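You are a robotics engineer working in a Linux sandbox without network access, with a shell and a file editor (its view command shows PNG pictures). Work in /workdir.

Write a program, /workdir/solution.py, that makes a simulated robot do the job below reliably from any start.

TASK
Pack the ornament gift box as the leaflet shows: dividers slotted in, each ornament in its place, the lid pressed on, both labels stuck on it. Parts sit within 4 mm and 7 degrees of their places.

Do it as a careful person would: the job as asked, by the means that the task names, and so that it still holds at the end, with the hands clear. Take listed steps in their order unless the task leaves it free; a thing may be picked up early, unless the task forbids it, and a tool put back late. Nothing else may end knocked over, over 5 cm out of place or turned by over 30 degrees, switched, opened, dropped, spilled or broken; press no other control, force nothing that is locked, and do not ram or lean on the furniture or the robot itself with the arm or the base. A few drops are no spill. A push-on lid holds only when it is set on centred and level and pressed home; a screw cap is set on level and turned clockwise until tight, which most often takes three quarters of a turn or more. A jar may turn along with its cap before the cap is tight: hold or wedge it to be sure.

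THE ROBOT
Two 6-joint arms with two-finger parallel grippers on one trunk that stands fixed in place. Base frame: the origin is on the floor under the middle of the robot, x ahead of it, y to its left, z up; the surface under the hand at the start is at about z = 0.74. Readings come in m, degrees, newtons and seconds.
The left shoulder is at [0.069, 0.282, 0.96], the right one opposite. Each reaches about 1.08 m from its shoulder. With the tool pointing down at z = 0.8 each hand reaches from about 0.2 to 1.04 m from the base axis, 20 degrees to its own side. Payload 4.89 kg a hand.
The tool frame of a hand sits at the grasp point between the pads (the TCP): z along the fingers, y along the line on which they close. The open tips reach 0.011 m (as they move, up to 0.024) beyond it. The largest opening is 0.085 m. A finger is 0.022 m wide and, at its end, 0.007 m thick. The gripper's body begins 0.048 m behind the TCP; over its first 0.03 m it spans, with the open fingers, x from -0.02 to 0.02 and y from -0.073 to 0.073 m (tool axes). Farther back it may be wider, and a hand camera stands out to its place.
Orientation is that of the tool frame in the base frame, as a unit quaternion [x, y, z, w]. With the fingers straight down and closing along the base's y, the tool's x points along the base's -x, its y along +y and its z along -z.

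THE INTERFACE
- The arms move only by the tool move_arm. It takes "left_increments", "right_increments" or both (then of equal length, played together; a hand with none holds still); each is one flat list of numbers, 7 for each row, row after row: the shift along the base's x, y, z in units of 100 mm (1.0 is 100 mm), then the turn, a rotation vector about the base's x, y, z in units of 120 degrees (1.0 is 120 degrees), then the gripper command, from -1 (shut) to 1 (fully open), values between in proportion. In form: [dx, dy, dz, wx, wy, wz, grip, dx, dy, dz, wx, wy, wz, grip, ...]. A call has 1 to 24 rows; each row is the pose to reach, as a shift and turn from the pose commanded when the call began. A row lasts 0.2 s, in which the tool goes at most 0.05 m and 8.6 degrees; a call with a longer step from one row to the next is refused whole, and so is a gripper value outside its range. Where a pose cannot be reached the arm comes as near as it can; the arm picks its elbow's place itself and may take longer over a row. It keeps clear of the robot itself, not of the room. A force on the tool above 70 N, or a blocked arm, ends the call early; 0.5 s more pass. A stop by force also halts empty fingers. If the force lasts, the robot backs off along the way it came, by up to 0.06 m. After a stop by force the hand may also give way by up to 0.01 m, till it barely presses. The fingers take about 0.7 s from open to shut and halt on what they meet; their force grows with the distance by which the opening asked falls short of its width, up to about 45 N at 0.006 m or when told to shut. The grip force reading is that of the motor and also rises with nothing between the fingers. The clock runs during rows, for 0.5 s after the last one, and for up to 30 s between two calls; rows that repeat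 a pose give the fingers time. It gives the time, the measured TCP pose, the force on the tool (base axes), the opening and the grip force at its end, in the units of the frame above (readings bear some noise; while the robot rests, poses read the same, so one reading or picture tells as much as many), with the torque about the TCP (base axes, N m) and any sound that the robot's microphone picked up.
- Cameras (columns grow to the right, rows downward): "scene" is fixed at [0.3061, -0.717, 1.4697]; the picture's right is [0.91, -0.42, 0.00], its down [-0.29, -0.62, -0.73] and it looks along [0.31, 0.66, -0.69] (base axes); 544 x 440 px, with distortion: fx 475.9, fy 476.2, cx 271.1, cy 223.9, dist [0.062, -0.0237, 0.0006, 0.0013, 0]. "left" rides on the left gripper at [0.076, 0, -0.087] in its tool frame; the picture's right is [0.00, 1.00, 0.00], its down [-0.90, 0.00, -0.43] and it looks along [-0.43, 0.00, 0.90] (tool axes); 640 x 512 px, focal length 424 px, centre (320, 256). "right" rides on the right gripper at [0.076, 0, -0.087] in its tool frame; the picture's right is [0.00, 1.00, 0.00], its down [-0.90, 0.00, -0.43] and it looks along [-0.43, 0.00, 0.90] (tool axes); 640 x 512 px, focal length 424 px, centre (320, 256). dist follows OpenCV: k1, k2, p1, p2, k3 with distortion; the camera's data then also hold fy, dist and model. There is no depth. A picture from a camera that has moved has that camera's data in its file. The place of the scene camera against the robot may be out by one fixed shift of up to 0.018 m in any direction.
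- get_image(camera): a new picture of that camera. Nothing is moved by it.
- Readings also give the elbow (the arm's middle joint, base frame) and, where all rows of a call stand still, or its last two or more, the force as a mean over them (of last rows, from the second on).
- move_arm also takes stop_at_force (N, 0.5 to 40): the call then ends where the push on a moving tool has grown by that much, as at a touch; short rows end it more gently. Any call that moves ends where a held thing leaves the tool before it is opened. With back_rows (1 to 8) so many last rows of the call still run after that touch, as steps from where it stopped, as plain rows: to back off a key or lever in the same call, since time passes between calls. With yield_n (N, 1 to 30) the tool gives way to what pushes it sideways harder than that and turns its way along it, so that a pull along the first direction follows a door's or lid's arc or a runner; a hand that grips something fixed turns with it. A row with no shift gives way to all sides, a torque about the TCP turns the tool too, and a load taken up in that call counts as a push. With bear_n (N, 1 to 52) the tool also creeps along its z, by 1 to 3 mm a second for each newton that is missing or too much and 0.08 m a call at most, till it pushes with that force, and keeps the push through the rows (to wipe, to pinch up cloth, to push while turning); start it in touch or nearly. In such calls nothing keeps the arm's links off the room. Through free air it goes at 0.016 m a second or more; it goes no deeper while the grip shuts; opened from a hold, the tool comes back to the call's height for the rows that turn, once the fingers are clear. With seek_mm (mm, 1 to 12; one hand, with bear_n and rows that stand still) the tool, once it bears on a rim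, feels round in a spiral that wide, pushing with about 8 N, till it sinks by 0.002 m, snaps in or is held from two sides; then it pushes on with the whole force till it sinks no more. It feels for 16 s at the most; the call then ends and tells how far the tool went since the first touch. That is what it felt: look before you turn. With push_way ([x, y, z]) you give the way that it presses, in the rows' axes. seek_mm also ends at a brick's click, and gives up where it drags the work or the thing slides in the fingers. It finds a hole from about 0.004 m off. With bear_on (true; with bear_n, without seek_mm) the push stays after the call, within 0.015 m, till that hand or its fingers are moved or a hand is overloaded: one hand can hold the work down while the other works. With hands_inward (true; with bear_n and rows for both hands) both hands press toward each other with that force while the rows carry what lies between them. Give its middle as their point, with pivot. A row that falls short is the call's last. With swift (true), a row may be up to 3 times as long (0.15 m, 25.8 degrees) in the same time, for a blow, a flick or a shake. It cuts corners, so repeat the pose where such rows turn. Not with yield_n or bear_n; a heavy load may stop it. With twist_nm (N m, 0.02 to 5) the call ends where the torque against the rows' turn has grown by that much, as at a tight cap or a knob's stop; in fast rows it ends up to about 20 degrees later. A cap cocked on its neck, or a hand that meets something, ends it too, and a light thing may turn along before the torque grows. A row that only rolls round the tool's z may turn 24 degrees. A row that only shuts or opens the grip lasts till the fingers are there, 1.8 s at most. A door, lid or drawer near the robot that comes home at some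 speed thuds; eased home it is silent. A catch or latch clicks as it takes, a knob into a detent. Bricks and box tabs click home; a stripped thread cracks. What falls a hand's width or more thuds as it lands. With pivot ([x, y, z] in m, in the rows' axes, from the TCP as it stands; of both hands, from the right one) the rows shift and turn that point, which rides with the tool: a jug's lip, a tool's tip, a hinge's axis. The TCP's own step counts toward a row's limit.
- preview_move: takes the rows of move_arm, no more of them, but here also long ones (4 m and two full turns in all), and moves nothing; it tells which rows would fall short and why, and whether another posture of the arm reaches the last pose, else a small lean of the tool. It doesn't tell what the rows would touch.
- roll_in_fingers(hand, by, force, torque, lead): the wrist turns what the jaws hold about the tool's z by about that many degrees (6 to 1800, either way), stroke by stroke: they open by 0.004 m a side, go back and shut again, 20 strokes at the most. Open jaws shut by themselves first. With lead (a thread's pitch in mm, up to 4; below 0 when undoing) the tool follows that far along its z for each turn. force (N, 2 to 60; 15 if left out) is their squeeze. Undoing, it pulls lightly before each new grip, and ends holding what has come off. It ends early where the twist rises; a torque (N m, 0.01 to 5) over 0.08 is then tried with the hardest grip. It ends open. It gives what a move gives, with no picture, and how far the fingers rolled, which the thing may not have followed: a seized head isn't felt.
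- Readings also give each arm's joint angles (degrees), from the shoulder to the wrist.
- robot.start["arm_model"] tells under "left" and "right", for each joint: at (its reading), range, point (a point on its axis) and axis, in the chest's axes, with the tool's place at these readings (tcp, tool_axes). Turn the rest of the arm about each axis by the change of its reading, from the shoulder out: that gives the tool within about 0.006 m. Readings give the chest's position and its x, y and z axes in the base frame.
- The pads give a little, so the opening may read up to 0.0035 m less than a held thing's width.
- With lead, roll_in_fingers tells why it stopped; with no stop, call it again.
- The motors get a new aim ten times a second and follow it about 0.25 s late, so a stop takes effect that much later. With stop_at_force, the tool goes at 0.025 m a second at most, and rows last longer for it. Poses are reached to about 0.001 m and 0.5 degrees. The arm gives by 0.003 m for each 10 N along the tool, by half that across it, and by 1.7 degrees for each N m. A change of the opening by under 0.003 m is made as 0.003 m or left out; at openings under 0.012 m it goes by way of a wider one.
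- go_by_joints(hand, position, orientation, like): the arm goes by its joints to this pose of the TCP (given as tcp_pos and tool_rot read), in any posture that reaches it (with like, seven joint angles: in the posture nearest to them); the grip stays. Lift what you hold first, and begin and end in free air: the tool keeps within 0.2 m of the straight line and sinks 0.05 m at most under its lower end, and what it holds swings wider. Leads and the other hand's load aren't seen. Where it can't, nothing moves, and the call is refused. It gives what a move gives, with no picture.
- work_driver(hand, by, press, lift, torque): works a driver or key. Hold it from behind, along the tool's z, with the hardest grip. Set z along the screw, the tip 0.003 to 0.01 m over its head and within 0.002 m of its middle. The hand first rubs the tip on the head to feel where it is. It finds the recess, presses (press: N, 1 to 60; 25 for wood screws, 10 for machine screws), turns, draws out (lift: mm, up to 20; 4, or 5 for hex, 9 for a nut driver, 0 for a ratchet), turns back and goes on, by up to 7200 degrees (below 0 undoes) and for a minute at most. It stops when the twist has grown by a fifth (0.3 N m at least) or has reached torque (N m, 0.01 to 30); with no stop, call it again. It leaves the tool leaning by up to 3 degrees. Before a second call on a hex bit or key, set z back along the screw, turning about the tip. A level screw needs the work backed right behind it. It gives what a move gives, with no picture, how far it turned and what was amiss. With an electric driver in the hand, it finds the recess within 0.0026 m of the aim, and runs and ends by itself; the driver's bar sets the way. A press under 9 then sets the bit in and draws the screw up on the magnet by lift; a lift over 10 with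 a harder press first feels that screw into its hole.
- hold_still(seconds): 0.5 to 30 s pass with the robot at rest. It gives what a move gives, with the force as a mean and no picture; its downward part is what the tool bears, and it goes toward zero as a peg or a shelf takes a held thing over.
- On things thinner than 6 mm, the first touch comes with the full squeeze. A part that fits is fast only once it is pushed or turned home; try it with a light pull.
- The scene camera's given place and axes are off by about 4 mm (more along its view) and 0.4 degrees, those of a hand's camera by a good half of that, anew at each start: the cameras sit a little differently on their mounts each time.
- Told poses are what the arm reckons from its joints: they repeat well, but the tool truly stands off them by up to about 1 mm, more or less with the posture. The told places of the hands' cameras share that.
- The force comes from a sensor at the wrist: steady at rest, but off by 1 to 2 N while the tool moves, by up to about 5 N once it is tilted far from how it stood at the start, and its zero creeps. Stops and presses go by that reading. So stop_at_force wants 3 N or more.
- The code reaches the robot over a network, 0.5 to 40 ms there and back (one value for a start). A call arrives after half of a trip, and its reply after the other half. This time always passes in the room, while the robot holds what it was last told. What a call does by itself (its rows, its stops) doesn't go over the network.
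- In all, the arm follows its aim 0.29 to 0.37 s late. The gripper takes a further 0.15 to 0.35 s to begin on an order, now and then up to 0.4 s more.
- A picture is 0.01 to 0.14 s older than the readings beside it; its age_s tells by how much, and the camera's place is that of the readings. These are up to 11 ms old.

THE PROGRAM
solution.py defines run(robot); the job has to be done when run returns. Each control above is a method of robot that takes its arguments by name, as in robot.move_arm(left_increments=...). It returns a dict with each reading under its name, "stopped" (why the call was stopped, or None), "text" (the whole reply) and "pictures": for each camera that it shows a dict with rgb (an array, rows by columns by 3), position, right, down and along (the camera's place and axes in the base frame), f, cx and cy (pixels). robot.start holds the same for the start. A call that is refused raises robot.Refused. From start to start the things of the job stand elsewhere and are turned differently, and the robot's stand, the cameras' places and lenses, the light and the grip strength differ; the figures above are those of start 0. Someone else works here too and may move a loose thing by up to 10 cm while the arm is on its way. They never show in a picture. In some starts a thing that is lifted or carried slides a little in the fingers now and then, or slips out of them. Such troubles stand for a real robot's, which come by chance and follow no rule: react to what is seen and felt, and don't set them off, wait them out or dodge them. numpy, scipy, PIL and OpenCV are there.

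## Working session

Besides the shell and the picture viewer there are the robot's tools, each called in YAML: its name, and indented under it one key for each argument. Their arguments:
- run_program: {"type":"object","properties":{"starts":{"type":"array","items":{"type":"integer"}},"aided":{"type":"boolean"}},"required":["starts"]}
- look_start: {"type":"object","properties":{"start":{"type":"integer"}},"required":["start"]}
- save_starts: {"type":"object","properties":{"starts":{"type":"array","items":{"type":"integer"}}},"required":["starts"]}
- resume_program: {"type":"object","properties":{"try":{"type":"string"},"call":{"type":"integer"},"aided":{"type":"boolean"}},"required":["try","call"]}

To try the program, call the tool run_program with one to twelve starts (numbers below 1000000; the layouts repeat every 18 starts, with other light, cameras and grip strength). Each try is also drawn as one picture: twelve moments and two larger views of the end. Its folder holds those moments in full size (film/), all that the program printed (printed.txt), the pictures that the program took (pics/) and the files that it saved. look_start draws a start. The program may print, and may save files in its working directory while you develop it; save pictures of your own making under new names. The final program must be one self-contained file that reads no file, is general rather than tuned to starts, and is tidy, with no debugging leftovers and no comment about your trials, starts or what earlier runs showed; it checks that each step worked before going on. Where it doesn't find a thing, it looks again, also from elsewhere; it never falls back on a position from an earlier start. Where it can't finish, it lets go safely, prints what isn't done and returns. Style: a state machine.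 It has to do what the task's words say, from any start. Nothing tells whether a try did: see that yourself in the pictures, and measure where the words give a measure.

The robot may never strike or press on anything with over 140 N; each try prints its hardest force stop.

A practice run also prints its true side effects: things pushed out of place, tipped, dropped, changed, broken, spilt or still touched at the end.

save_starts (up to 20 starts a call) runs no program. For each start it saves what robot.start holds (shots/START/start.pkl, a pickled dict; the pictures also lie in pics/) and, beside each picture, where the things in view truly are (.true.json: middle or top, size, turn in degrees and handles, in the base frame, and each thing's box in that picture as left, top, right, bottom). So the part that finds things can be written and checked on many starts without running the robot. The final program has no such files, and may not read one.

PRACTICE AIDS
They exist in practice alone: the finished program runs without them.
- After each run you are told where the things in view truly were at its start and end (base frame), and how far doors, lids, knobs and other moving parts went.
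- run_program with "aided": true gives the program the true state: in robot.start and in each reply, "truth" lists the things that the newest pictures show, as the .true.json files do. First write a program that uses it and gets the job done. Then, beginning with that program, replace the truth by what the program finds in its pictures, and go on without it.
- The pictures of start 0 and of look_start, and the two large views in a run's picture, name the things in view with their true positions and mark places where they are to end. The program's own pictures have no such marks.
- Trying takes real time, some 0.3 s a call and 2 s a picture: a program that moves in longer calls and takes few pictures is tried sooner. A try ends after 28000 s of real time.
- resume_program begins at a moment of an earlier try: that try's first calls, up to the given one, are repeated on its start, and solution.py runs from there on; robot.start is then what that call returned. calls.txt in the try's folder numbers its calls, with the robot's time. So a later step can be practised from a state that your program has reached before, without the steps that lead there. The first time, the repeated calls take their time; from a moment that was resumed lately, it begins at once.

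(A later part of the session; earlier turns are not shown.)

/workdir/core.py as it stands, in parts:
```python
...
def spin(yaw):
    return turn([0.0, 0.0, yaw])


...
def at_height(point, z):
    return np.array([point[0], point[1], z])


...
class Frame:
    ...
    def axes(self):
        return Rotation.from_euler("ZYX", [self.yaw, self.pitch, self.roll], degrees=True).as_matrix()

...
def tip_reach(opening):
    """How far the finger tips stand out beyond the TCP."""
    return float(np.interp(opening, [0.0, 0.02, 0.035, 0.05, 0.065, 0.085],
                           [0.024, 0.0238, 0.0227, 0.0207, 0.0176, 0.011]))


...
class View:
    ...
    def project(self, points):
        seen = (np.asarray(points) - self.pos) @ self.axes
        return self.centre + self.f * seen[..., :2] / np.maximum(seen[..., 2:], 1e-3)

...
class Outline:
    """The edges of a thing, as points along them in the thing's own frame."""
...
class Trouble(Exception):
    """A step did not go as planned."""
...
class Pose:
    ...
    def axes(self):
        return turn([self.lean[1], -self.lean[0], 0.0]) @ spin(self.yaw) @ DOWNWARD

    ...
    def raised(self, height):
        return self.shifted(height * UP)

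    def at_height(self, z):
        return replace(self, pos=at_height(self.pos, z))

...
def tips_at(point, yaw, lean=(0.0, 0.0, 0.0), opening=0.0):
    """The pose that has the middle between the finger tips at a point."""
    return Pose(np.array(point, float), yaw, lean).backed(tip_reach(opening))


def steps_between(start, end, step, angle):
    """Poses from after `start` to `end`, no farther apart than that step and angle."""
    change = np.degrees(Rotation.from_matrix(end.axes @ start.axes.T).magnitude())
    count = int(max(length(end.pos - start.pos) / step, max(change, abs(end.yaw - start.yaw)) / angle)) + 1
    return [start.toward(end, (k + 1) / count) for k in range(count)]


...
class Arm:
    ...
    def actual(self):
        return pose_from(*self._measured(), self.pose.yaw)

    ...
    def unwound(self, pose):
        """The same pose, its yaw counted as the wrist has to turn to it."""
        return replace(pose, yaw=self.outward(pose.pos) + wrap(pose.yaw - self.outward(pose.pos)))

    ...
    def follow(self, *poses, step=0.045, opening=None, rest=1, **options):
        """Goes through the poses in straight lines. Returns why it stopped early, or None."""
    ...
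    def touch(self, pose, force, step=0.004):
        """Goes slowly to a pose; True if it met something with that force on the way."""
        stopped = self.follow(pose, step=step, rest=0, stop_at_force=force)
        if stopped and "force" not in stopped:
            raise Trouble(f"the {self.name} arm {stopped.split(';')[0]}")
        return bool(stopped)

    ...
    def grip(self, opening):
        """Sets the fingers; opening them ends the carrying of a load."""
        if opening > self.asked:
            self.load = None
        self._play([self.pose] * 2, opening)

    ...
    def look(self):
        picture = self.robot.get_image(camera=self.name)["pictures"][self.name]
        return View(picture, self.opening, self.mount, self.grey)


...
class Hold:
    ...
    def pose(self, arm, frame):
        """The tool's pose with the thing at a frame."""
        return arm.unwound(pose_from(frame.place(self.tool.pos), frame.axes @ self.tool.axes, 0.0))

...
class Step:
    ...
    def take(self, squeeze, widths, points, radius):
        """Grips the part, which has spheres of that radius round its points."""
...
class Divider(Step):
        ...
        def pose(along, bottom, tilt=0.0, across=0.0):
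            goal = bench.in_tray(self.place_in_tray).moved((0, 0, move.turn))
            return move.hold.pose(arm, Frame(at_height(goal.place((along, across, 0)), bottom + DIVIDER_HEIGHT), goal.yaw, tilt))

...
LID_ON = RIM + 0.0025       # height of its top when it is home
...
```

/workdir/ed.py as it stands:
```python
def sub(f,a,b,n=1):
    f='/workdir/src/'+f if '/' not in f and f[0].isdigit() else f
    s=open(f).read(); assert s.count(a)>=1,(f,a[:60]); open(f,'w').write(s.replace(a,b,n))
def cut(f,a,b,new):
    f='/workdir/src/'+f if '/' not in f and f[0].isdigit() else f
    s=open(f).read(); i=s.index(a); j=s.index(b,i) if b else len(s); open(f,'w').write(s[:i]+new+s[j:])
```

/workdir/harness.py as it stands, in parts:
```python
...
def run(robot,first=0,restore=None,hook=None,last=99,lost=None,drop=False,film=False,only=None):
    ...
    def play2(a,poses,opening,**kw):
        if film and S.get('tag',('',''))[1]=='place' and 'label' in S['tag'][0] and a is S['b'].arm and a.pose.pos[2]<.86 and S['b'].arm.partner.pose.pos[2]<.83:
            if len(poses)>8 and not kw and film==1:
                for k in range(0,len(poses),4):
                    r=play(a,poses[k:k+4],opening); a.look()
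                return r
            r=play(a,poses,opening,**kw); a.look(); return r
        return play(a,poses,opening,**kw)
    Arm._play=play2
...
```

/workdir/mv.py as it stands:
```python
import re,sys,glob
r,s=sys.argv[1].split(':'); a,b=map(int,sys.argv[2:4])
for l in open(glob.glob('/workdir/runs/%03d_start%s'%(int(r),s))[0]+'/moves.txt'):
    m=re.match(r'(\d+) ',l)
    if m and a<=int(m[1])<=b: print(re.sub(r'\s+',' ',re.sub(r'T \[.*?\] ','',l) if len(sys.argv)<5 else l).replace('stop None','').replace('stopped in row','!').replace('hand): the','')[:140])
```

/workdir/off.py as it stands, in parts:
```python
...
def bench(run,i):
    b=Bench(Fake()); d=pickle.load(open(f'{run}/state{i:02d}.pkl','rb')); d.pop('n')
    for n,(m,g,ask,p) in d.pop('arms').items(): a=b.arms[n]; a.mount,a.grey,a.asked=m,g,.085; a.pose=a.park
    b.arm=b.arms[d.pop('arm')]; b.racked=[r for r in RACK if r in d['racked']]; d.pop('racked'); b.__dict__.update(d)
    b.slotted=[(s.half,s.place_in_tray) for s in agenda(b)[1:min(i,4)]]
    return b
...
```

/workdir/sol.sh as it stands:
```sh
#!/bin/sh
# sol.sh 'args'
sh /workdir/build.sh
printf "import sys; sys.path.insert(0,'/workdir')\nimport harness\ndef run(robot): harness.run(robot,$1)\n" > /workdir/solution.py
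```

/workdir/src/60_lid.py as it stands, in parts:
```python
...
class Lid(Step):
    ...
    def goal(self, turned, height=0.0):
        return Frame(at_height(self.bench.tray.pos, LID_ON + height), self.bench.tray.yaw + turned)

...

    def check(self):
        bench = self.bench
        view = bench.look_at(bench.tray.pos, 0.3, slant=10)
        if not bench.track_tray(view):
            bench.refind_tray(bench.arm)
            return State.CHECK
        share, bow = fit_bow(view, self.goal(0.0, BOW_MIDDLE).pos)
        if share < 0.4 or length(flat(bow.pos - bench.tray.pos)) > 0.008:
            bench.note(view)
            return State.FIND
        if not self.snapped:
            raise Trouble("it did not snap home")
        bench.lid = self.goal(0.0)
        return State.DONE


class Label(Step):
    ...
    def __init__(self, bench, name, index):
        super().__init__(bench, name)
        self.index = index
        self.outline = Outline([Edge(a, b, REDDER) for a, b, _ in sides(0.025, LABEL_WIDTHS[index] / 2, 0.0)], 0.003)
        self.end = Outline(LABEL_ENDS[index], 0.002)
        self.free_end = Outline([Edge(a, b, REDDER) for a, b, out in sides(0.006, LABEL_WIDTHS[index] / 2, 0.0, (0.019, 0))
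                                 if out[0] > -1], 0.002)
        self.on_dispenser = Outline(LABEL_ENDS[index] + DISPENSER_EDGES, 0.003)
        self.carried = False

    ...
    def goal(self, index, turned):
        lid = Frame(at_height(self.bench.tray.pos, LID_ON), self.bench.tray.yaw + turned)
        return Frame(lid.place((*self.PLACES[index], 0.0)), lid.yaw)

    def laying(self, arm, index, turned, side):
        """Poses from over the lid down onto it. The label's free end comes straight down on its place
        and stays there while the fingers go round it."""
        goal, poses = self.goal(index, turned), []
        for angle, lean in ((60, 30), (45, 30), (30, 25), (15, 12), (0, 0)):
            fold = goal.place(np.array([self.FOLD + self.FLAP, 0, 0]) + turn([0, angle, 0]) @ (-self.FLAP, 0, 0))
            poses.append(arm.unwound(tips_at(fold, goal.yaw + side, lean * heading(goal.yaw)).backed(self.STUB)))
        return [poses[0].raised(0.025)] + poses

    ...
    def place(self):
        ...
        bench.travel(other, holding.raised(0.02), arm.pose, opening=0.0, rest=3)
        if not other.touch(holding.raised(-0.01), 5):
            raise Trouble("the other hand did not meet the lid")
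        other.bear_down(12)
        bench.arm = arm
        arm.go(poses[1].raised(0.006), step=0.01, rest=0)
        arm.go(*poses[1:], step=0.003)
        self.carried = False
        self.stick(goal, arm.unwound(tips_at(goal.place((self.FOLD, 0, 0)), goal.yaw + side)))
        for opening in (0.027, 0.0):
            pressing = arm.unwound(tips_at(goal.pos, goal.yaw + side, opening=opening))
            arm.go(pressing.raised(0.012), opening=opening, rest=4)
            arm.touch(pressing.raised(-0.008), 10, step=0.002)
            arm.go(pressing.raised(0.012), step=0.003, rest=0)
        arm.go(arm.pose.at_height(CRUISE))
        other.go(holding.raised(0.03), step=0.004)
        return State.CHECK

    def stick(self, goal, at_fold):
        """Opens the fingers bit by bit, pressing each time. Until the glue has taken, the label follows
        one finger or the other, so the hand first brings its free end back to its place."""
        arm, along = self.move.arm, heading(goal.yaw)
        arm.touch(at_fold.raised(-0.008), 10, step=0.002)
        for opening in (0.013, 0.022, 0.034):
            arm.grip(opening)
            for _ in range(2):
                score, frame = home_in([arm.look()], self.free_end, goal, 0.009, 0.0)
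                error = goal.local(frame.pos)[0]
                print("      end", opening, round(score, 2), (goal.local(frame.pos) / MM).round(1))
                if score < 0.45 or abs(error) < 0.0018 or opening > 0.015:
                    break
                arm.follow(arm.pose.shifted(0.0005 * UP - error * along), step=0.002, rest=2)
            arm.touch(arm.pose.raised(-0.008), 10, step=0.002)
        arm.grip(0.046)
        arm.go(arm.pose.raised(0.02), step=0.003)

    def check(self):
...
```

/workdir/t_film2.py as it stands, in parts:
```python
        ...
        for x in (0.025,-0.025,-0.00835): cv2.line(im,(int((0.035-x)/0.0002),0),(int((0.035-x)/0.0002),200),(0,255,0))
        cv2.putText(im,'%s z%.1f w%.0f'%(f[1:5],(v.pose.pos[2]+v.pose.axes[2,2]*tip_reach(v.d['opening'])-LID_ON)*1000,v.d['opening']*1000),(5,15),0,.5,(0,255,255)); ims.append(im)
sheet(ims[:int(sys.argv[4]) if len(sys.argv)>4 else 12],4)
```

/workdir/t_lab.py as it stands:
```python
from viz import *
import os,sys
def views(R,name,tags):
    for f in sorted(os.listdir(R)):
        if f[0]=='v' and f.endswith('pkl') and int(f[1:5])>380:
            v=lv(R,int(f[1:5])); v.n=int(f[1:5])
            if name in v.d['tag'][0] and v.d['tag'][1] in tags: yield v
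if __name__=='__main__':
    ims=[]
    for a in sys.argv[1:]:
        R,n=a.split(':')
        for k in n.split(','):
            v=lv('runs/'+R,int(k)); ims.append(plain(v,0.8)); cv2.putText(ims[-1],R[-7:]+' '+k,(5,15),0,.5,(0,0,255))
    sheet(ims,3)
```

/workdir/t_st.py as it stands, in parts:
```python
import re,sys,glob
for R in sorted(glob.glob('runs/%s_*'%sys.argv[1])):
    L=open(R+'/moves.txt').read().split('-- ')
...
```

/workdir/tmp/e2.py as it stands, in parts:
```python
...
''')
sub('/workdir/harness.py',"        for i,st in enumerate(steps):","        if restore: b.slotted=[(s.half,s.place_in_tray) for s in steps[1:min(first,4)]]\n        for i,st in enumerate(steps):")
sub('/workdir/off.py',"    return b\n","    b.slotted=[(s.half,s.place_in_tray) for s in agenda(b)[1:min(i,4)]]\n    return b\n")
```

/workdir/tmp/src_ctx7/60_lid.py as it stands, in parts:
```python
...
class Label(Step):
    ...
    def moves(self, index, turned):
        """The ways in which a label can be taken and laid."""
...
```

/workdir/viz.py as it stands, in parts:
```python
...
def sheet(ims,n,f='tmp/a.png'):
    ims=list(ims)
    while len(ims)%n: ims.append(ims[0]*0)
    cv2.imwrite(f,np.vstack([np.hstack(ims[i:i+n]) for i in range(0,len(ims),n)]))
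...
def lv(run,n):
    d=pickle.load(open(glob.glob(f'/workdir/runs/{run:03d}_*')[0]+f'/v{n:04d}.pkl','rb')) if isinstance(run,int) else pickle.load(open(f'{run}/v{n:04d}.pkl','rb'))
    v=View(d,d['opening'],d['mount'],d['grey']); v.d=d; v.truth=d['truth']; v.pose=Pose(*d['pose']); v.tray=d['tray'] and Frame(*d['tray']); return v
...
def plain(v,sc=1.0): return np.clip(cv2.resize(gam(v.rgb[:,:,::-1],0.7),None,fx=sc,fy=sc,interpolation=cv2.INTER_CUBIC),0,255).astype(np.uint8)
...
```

View /workdir/tmp/a.png

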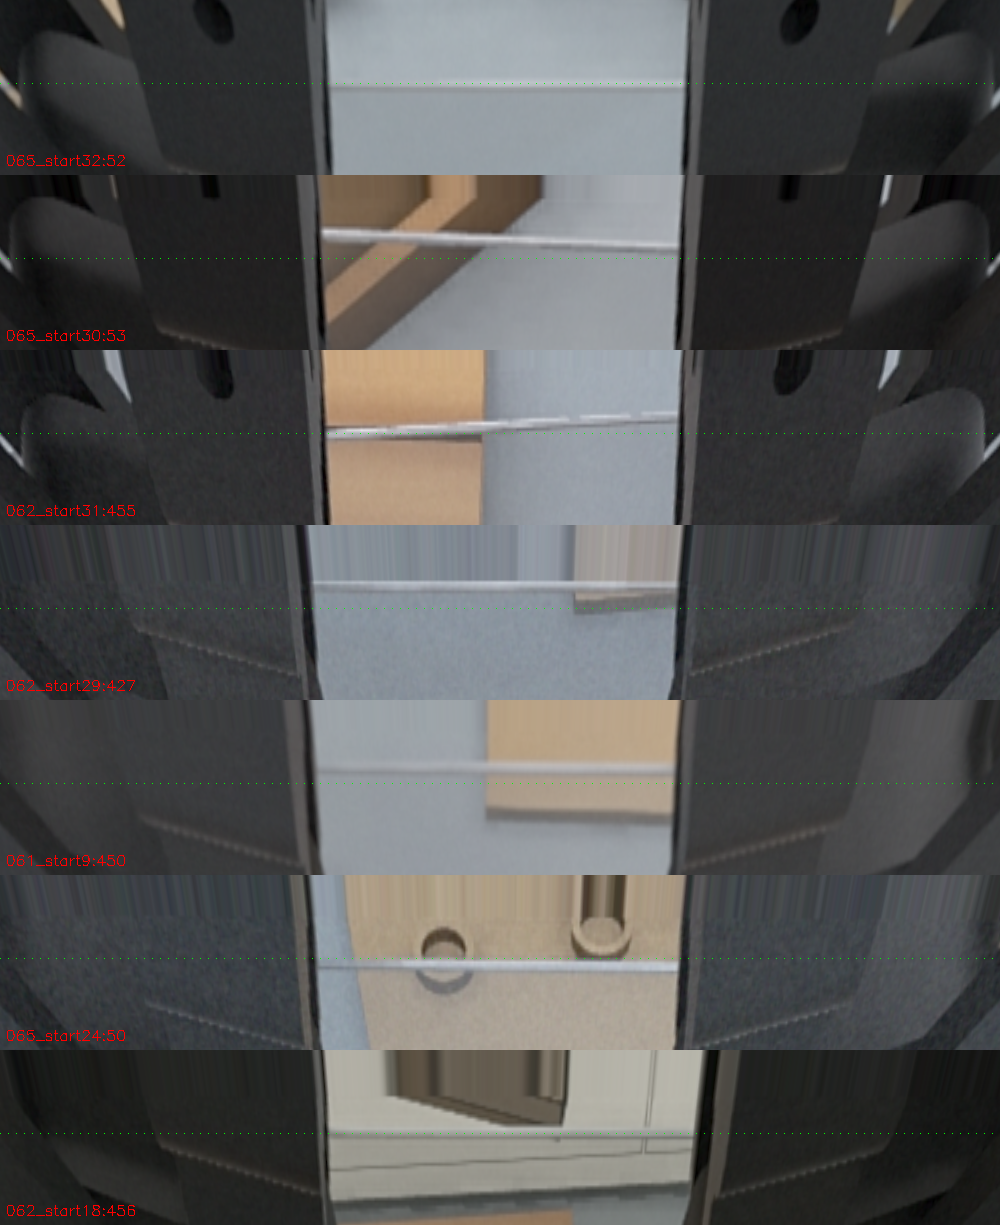

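```bash
cd /workdir && python3 - <<'E'
from ed import *
sub('harness.py','''            r=play(a,poses,opening,**kw); a.look(); return r
''','''            if film==3 and kw and opening==0 and a.pose.pos[2]>.8135 and a.pose.pos[2]<.819:
                for p in steps_between(a.pose,poses[-1],.0016,5):
                    r=play(a,[p],opening,**kw); a.look()
                    if r: break
                return r
            r=play(a,poses,opening,**kw); a.look(); return r
''')
E
sh sol.sh "first=17,last=17,restore='/workdir/runs/067_start24/state17.pkl',film=3"; cat > t_film3.py <<'E'
from t_lab import *
R='runs/'+sys.argv[1]; ims=[]
for f in sorted(os.listdir(R)):
    if f[0]=='v' and f.endswith('pkl'):
        v=lv(R,int(f[1:5]))
        if sys.argv[2] not in v.d['tag'][0] or v.d['tag'][1]!='place' or v.pose.pos[2]>.85: continue
        tip=v.pose.pos+v.pose.axes[:,2]*tip_reach(v.d['opening']); c=v.project(tip).astype(int)
        im=plain(v)[c[1]-65:c[1]+75,c[0]-130:c[0]+130]; im=cv2.resize(im,None,fx=1.5,fy=1.5,interpolation=cv2.INTER_CUBIC)
        lab=[x for x in v.truth or [] if sys.argv[2] in x['name']]
        cv2.putText(im,'%s z%.1f w%.0f'%(f[1:5],(tip[2]-LID_ON)*1000,v.d['opening']*1000),(5,15),0,.5,(0,255,255)); ims.append(im)
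        if lab: print(f[1:5],((lab[0]['centre']-tip)@spin(lab[0]['yaw'])*1000).round(1),lab[0]['tilt'],np.array(lab[0]['size'])*1000)
a=int(sys.argv[3]) if len(sys.argv)>3 else 0
sheet(ims[a:a+16],4)
E
```

```text
(no output)
```

resume_program:
  try: "067_start24"
  call: 78
  aided: true

```text
start 24: the program ran to its end; ended at 289 s after 88 calls; force stops 0; side effects: none; picture: runs/068_start24/film.png
truly, at the start (base frame, m): large kraft tray middle [0.63, -0.041, 0.762], turned -10.0 degrees; long divider middle [0.838, -0.016, 0.764], turned -90.0 degrees; short divider middle [0.872, -0.016, 0.764], turned -90.0 degrees; short divider middle [0.906, -0.016, 0.764], turned -90.0 degrees; red bauble middle [0.571, 0.378, 0.76], turned 68.0 degrees; red bauble middle [0.657, 0.098, 0.76], turned 83.0 degrees; gold bauble middle [0.706, 0.23, 0.764], turned -105.0 degrees; gold bauble middle [0.502, 0.184, 0.76], turned -94.0 degrees; red yarn ball middle [0.761, 0.09, 0.756], turned -51.0 degrees; red yarn ball middle [0.559, 0.272, 0.756], turned -1.0 degrees; gilded pine cone middle [0.773, 0.32, 0.759], turned 180.0 degrees; gilded pine cone middle [0.773, 0.2, 0.759], turned 0.0 degrees; berry sprig middle [0.858, 0.456, 0.754], turned -62.0 degrees; cinnamon bundle middle [0.842, 0.33, 0.756], turned -92.0 degrees; berry sprig middle [0.828, 0.198, 0.758], turned 0.0 degrees; cinnamon bundle middle [0.993, 0.295, 0.752], turned 132.0 degrees
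truly, at the end (base frame, m): large kraft tray middle [0.551, -0.061, 0.762], turned -11.0 degrees; long divider middle [0.838, -0.016, 0.764], turned -90.0 degrees; short divider middle [0.872, -0.016, 0.764], turned -90.0 degrees; short divider middle [0.906, -0.016, 0.764], turned -90.0 degrees; red bauble middle [0.571, 0.378, 0.76], turned 68.0 degrees; red bauble middle [0.657, 0.098, 0.76], turned 83.0 degrees; gold bauble middle [0.706, 0.23, 0.764], turned -105.0 degrees; gold bauble middle [0.502, 0.184, 0.76], turned -94.0 degrees; red yarn ball middle [0.761, 0.09, 0.756], turned -51.0 degrees; red yarn ball middle [0.559, 0.272, 0.756], turned -1.0 degrees; gilded pine cone middle [0.773, 0.32, 0.759], turned 180.0 degrees; gilded pine cone middle [0.773, 0.2, 0.759], turned 0.0 degrees; berry sprig middle [0.858, 0.456, 0.754], turned -62.0 degrees; cinnamon bundle middle [0.842, 0.33, 0.756], turned -92.0 degrees; berry sprig middle [0.828, 0.198, 0.758], turned 0.0 degrees; cinnamon bundle middle [0.993, 0.295, 0.752], turned 132.0 degrees
The box is packed.
calls 166 pics 36 t 289.4
```

```bash
cd /workdir && grep -E "seen|  end|^the|!" runs/068_start24/log.txt; python3 t_film3.py 068_start24 price 1
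```

```text
      end 0.013 0.41 [2.1 0.4 0. ]
      end 0.022 0.31 [1.8 0.3 0. ]
      end 0.034 0.23 [-5.7 -0.5  0. ]
   check>done @165 cpu 0 seen 0.64 [ 1.7 -0.3  0. ] 0.0 trayerr [1.5 1.2 0.5]
```

View /workdir/tmp/a.png

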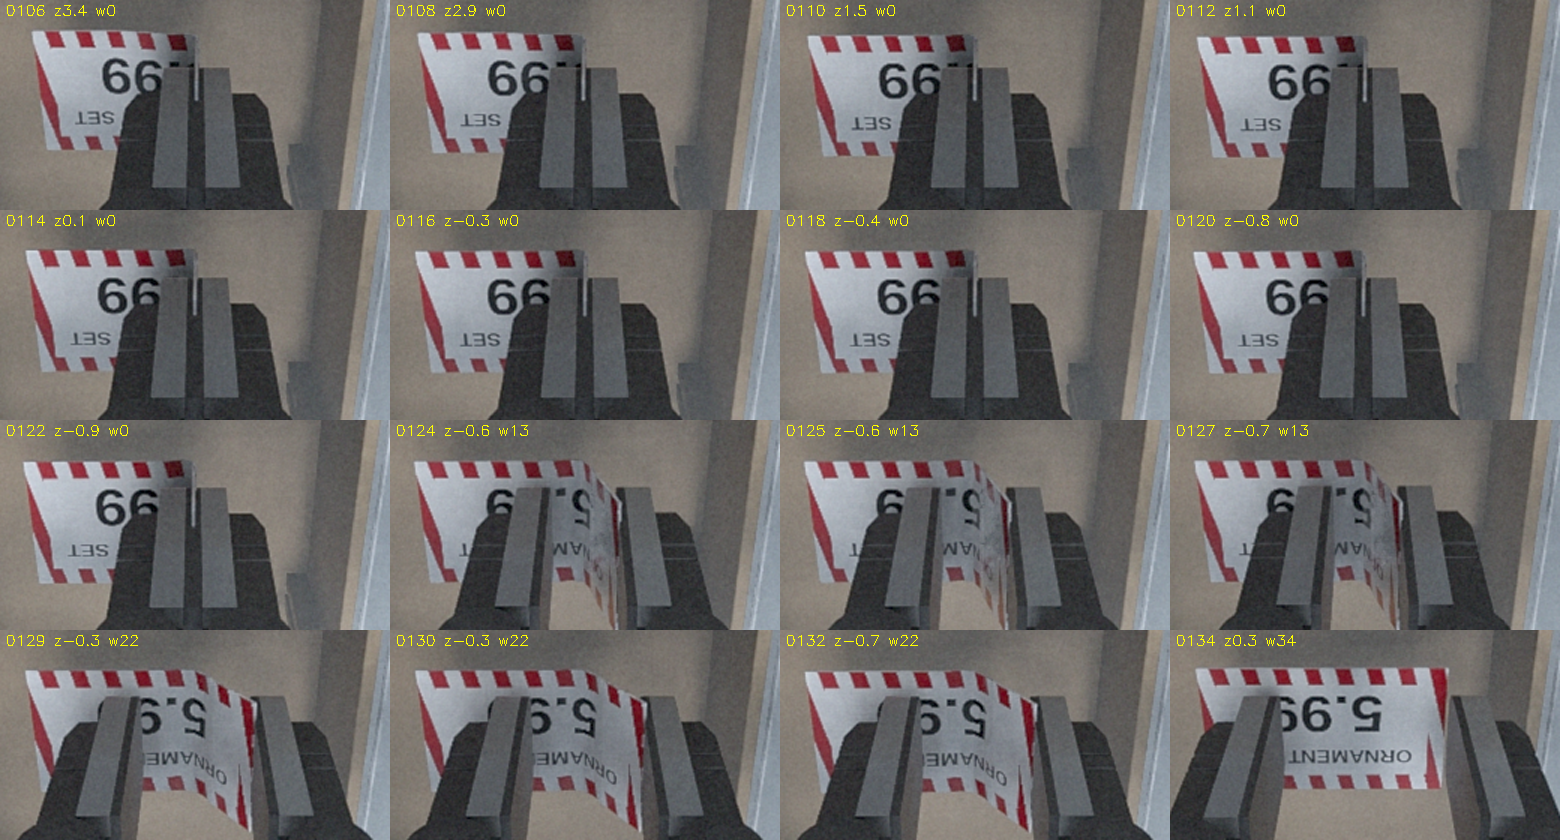

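```bash
cd /workdir && python3 mv.py 068:24 100 136; cat > t_film4.py <<'E'
from t_lab import *
ims=[]
for R in sorted(glob.glob('runs/%s_*'%sys.argv[1])):
  for name in ('price','caution'):
    for f in sorted(os.listdir(R)):
      if f[0]=='v' and f.endswith('pkl'):
        v=lv(R,int(f[1:5]))
        if name not in v.d['tag'][0] or v.d['tag'][1]!='place' or v.pose.pos[2]>.82: continue
        tip=v.pose.pos+v.pose.axes[:,2]*tip_reach(v.d['opening']); c=v.project(tip).astype(int)
        im=plain(v)[c[1]-65:c[1]+75,c[0]-130:c[0]+130]; im=cv2.resize(im,None,fx=1.5,fy=1.5,interpolation=cv2.INTER_CUBIC)
        cv2.putText(im,'%s %s z%.1f w%.0f'%(R[14:],f[1:5],(tip[2]-LID_ON)*1000,v.d['opening']*1000),(5,15),0,.5,(0,255,255)); ims.append(im); break
sheet(ims[:16],4)
E
python3 t_film4.py 067
```

```text
100 l t227 [457.6 20.9 808.1] F [ 1.4 -1. 3.6] w 0.0 rows 8 stop 5 ! 8 (left  force on the tool changed 
101 l t228 [457.3 20.9 807. ] F [-0.2 0.8 12.6] w 0.0 rows 5  
102 r t230 [632.4 -23.7 846.4] F [-0.4 0.2 0.9] w 0.3 rows 2  
103 r t234 [634.2 -23.6 816.3] F [-0.3 0.4 -0.3] w 0.3 rows 17  
105 r t235 [634.7 -23.9 813.9] F [-2.2 2.1 -1. ] w 0.3 rows 1 stop 10 
107 r t236 [634.7 -24. 813.4] F [-0.3 0.8 -0.4] w 0.3 rows 1 stop 10 
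109 r t236 [634.7 -24. 812. ] F [0.2 0.6 1.2] w 0.3 rows 1 stop 10 
111 r t238 [634.7 -23.9 811.6] F [0.2 0.2 2.6] w 0.3 rows 1 stop 10 
113 r t238 [634.8 -23.8 810.6] F [0.1 0.5 3.5] w 0.3 rows 1 stop 10 
115 r t239 [634.8 -23.8 810.2] F [-0.3 0.2 5.3] w 0.3 rows 1 stop 10 
117 r t240 [634.8 -23.7 810.1] F [-0.9 -0.3 7.5] w 0.3 rows 1 stop 10 
119 r t241 [634.6 -23.7 809.7] F [-1.4 -1.1 10.2] w 0.3 rows 1 stop 10 
121 r t242 [634.7 -23.7 809.6] F [-3. -1.6 14.6] w 0.3 rows 1 stop 10 
123 r t244 [634.5 -23.8 809.8] F [ 0.4 0.3 -1. ] w 12.9 rows 2  
126 r t246 [634.8 -23.6 809.7] F [-0.1 1. -0.3] w 12.9 rows 5 stop 10 ! 3 (right  force on the tool changed 
128 r t247 [634.6 -23.6 809.9] F [ 0.2 0.9 -1.2] w 21.9 rows 2  
131 r t249 [634.7 -23.6 809.5] F [-0.3 1.1 0.2] w 21.9 rows 5 stop 10 ! 5 (right  force on the tool changed 
133 r t250 [634.6 -23.6 809.6] F [ 0. 0.7 -1. ] w 33.9 rows 2  
136 r t252 [635. -24.2 808.9] F [-0.2 0.9 0.7] w 33.9 rows 5 stop 10 ! 5 (right  force on the tool changed 
```

View /workdir/tmp/a.png

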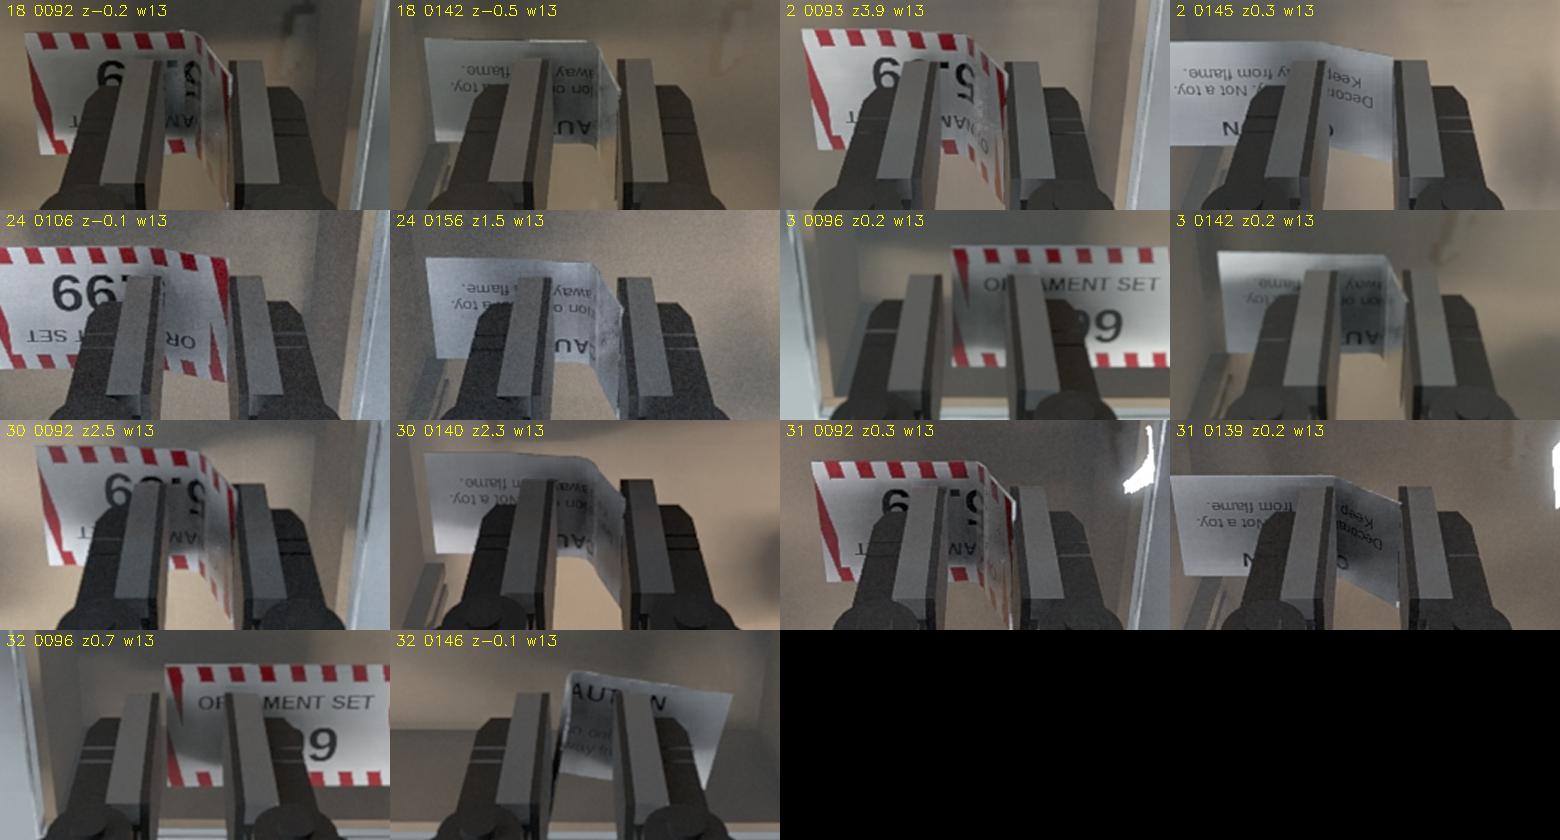

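```bash
cd /workdir && python3 - <<'E'
from ed import *
F='src/60_lid.py'
cut(F,"        self.stick(goal, arm.unwound(","        arm.go(arm.pose.at_height(CRUISE))\n",'''        for opening in (0.013, 0.022, 0.046):
            self.press(arm.pose)
            arm.grip(opening)
        arm.go(arm.pose.raised(0.015), step=0.003)
        for opening in (0.033, 0.016, 0.0):
            arm.go(arm.unwound(tips_at(goal.pos + 0.008 * UP, goal.yaw + side, opening=opening)), opening=opening, rest=4)
            self.press(arm.pose)
            arm.go(arm.pose.raised(0.006), step=0.003, rest=0)
''')
cut(F,"    def stick(self, goal, at_fold):","    def check(self):\n        bench = self.bench\n        if bench.label_turn",'''    def press(self):
        """Presses the finger tips on what is under them for a moment: a mere touch does not make the glue take."""
        arm = self.move.arm
        if not arm.touch(arm.pose.raised(-0.016), 10, step=0.002):
            raise Trouble("the fingers did not meet the lid")
        touching = arm.pose
        for _ in range(6):
            arm.follow(arm.pose.raised(-0.003), step=0.0015, rest=2)
            if arm.pose.pos[2] < arm.actual.pos[2] - 0.0045:
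                break
        arm.follow(arm.actual.raised(0.0005), step=0.003)

''')
sub(F,"self.press(arm.pose)","self.press()",2)
sub(F,"        touching = arm.pose\n","")
sub(F,"(30, 25), (15, 12), (0, 0)):","(30, 25), (15, 12), (0, -6)):")
cut(F,"        self.free_end = Outline(","        self.on_dispenser =","")
E
sed -n '/    def place(self):\n        bench, move/,$p' src/60_lid.py | head -5; sed -n '/^class Label/,$p' src/60_lid.py | sed -n '/def place/,/def check/p'
```

```text
    def place(self):
        bench, move, arm = self.bench, self.move, self.move.arm
        other, side = arm.partner, move.hold.tool.yaw
        bench.travel(arm, self.laying(arm, self.index, move.turn, side)[0], rest=2)
        measured = bench.tray
        if bench.track_tray(arm.look()) and length(bench.tray.pos - measured.pos) < 0.0045:
            bench.tray = measured
        else:
            bench.refind_tray(arm)
        poses, goal = self.laying(arm, self.index, move.turn, side), self.goal(self.index, move.turn)
        holding = self.holding(arm, poses)
        if holding is None:
            raise Trouble("the other hand cannot hold the box")
        bench.travel(arm, poses[0])
        bench.travel(other, holding.raised(0.02), arm.pose, opening=0.0, rest=3)
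        if not other.touch(holding.raised(-0.01), 5):
            raise Trouble("the other hand did not meet the lid")
        other.bear_down(12)
        bench.arm = arm
        arm.go(poses[1].raised(0.006), step=0.01, rest=0)
        arm.go(*poses[1:], step=0.003)
        self.carried = False
        for opening in (0.013, 0.022, 0.046):
            self.press()
            arm.grip(opening)
        arm.go(arm.pose.raised(0.015), step=0.003)
        for opening in (0.033, 0.016, 0.0):
            arm.go(arm.unwound(tips_at(goal.pos + 0.008 * UP, goal.yaw + side, opening=opening)), opening=opening, rest=4)
            self.press()
            arm.go(arm.pose.raised(0.006), step=0.003, rest=0)
        arm.go(arm.pose.at_height(CRUISE))
        other.go(holding.raised(0.03), step=0.004)
        return State.CHECK

    def press(self):
        """Presses the finger tips on what is under them for a moment: a mere touch does not make the glue take."""
        arm = self.move.arm
        if not arm.touch(arm.pose.raised(-0.016), 10, step=0.002):
            raise Trouble("the fingers did not meet the lid")
        for _ in range(6):
            arm.follow(arm.pose.raised(-0.003), step=0.0015, rest=2)
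            if arm.pose.pos[2] < arm.actual.pos[2] - 0.0045:
                break
        arm.follow(arm.actual.raised(0.0005), step=0.003)

    def check(self):
```

```bash
cd /workdir && python3 - <<'E'
from ed import *
F='src/60_lid.py'
cut(F,"    def press(self):","    def check(self):\n        bench = self.bench\n        if bench.label_turn",'''    def press(self):
        """Leans the finger tips on what is under them for a moment, so that the glue takes."""
        arm = self.move.arm
        if not arm.touch(arm.pose.raised(-0.018), 10, step=0.002):
            raise Trouble("the fingers did not meet the lid")
        arm.follow(arm.pose.raised(-0.0075), step=0.0015, rest=5)
        arm.follow(arm.actual.raised(0.0015), step=0.003)

''')
E
sh sol.sh "only=(0,16,17,18)"; cat > t_st.py <<'E'
import re,sys,glob
for R in sorted(glob.glob('runs/%s_*'%sys.argv[1])):
    L=open(R+'/moves.txt').read().split('-- ')
    seen=re.findall(r'seen \S+ (\[.*?\] \S+)',open(R+'/log.txt').read()); k=0
    for part in L:
        if re.match(r'the (price|caution) label place',part):
            o=[]
            for l in part.splitlines()[1:]:
                m=re.match(r'(\d+) (\w) t\d+ \[(.*?)\] F \[(.*?)\] T \[(.*?)\] w (\S+) rows (\d+) stop (\S+)',l)
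                if m: o.append((int(m[1]),m[2],float(m[3].split()[2]),float(m[4].split()[2]),float(m[6]),m[8]))
            I=[j for j,x in enumerate(o) if x[5]=='10']
            if I: print(R[5:],part[4:9],seen[k:k+1],'@%d'%o[I[0]][0],' '.join('T%.1f>%.1f/%.0fN'%(o[i][2]-810.5,o[i+1][2]-810.5,o[i+1][3]) for i in I[:4] if i+1<len(o)))
            k+=1
E
python3 - <<'E'
import sys; sys.path.insert(0,'/workdir')
from t_lab import *
R='runs/067_start29'
sheet([plain(lv(R,n),0.8) for n in (52,54,56)],3)
E
ls runs/067_start29/v00[56]*
```

```text
runs/067_start29/v0052.pkl
runs/067_start29/v0054.pkl
runs/067_start29/v0057.pkl
runs/067_start29/v0059.pkl
runs/067_start29/v0065.pkl
runs/067_start29/v0068.pklTraceback (most recent call last):
  File "<stdin>", line 4, in <module>
  File "/workdir/viz.py", line 18, in lv
    d=pickle.load(open(glob.glob(f'/workdir/runs/{run:03d}_*')[0]+f'/v{n:04d}.pkl','rb')) if isinstance(run,int) else pickle.load(open(f'{run}/v{n:04d}.pkl','rb'))
                                                                                                                                  ~~~~^^^^^^^^^^^^^^^^^^^^^^^^^^^^
FileNotFoundError: [Errno 2] No such file or directory: 'runs/067_start29/v0056.pkl'
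```

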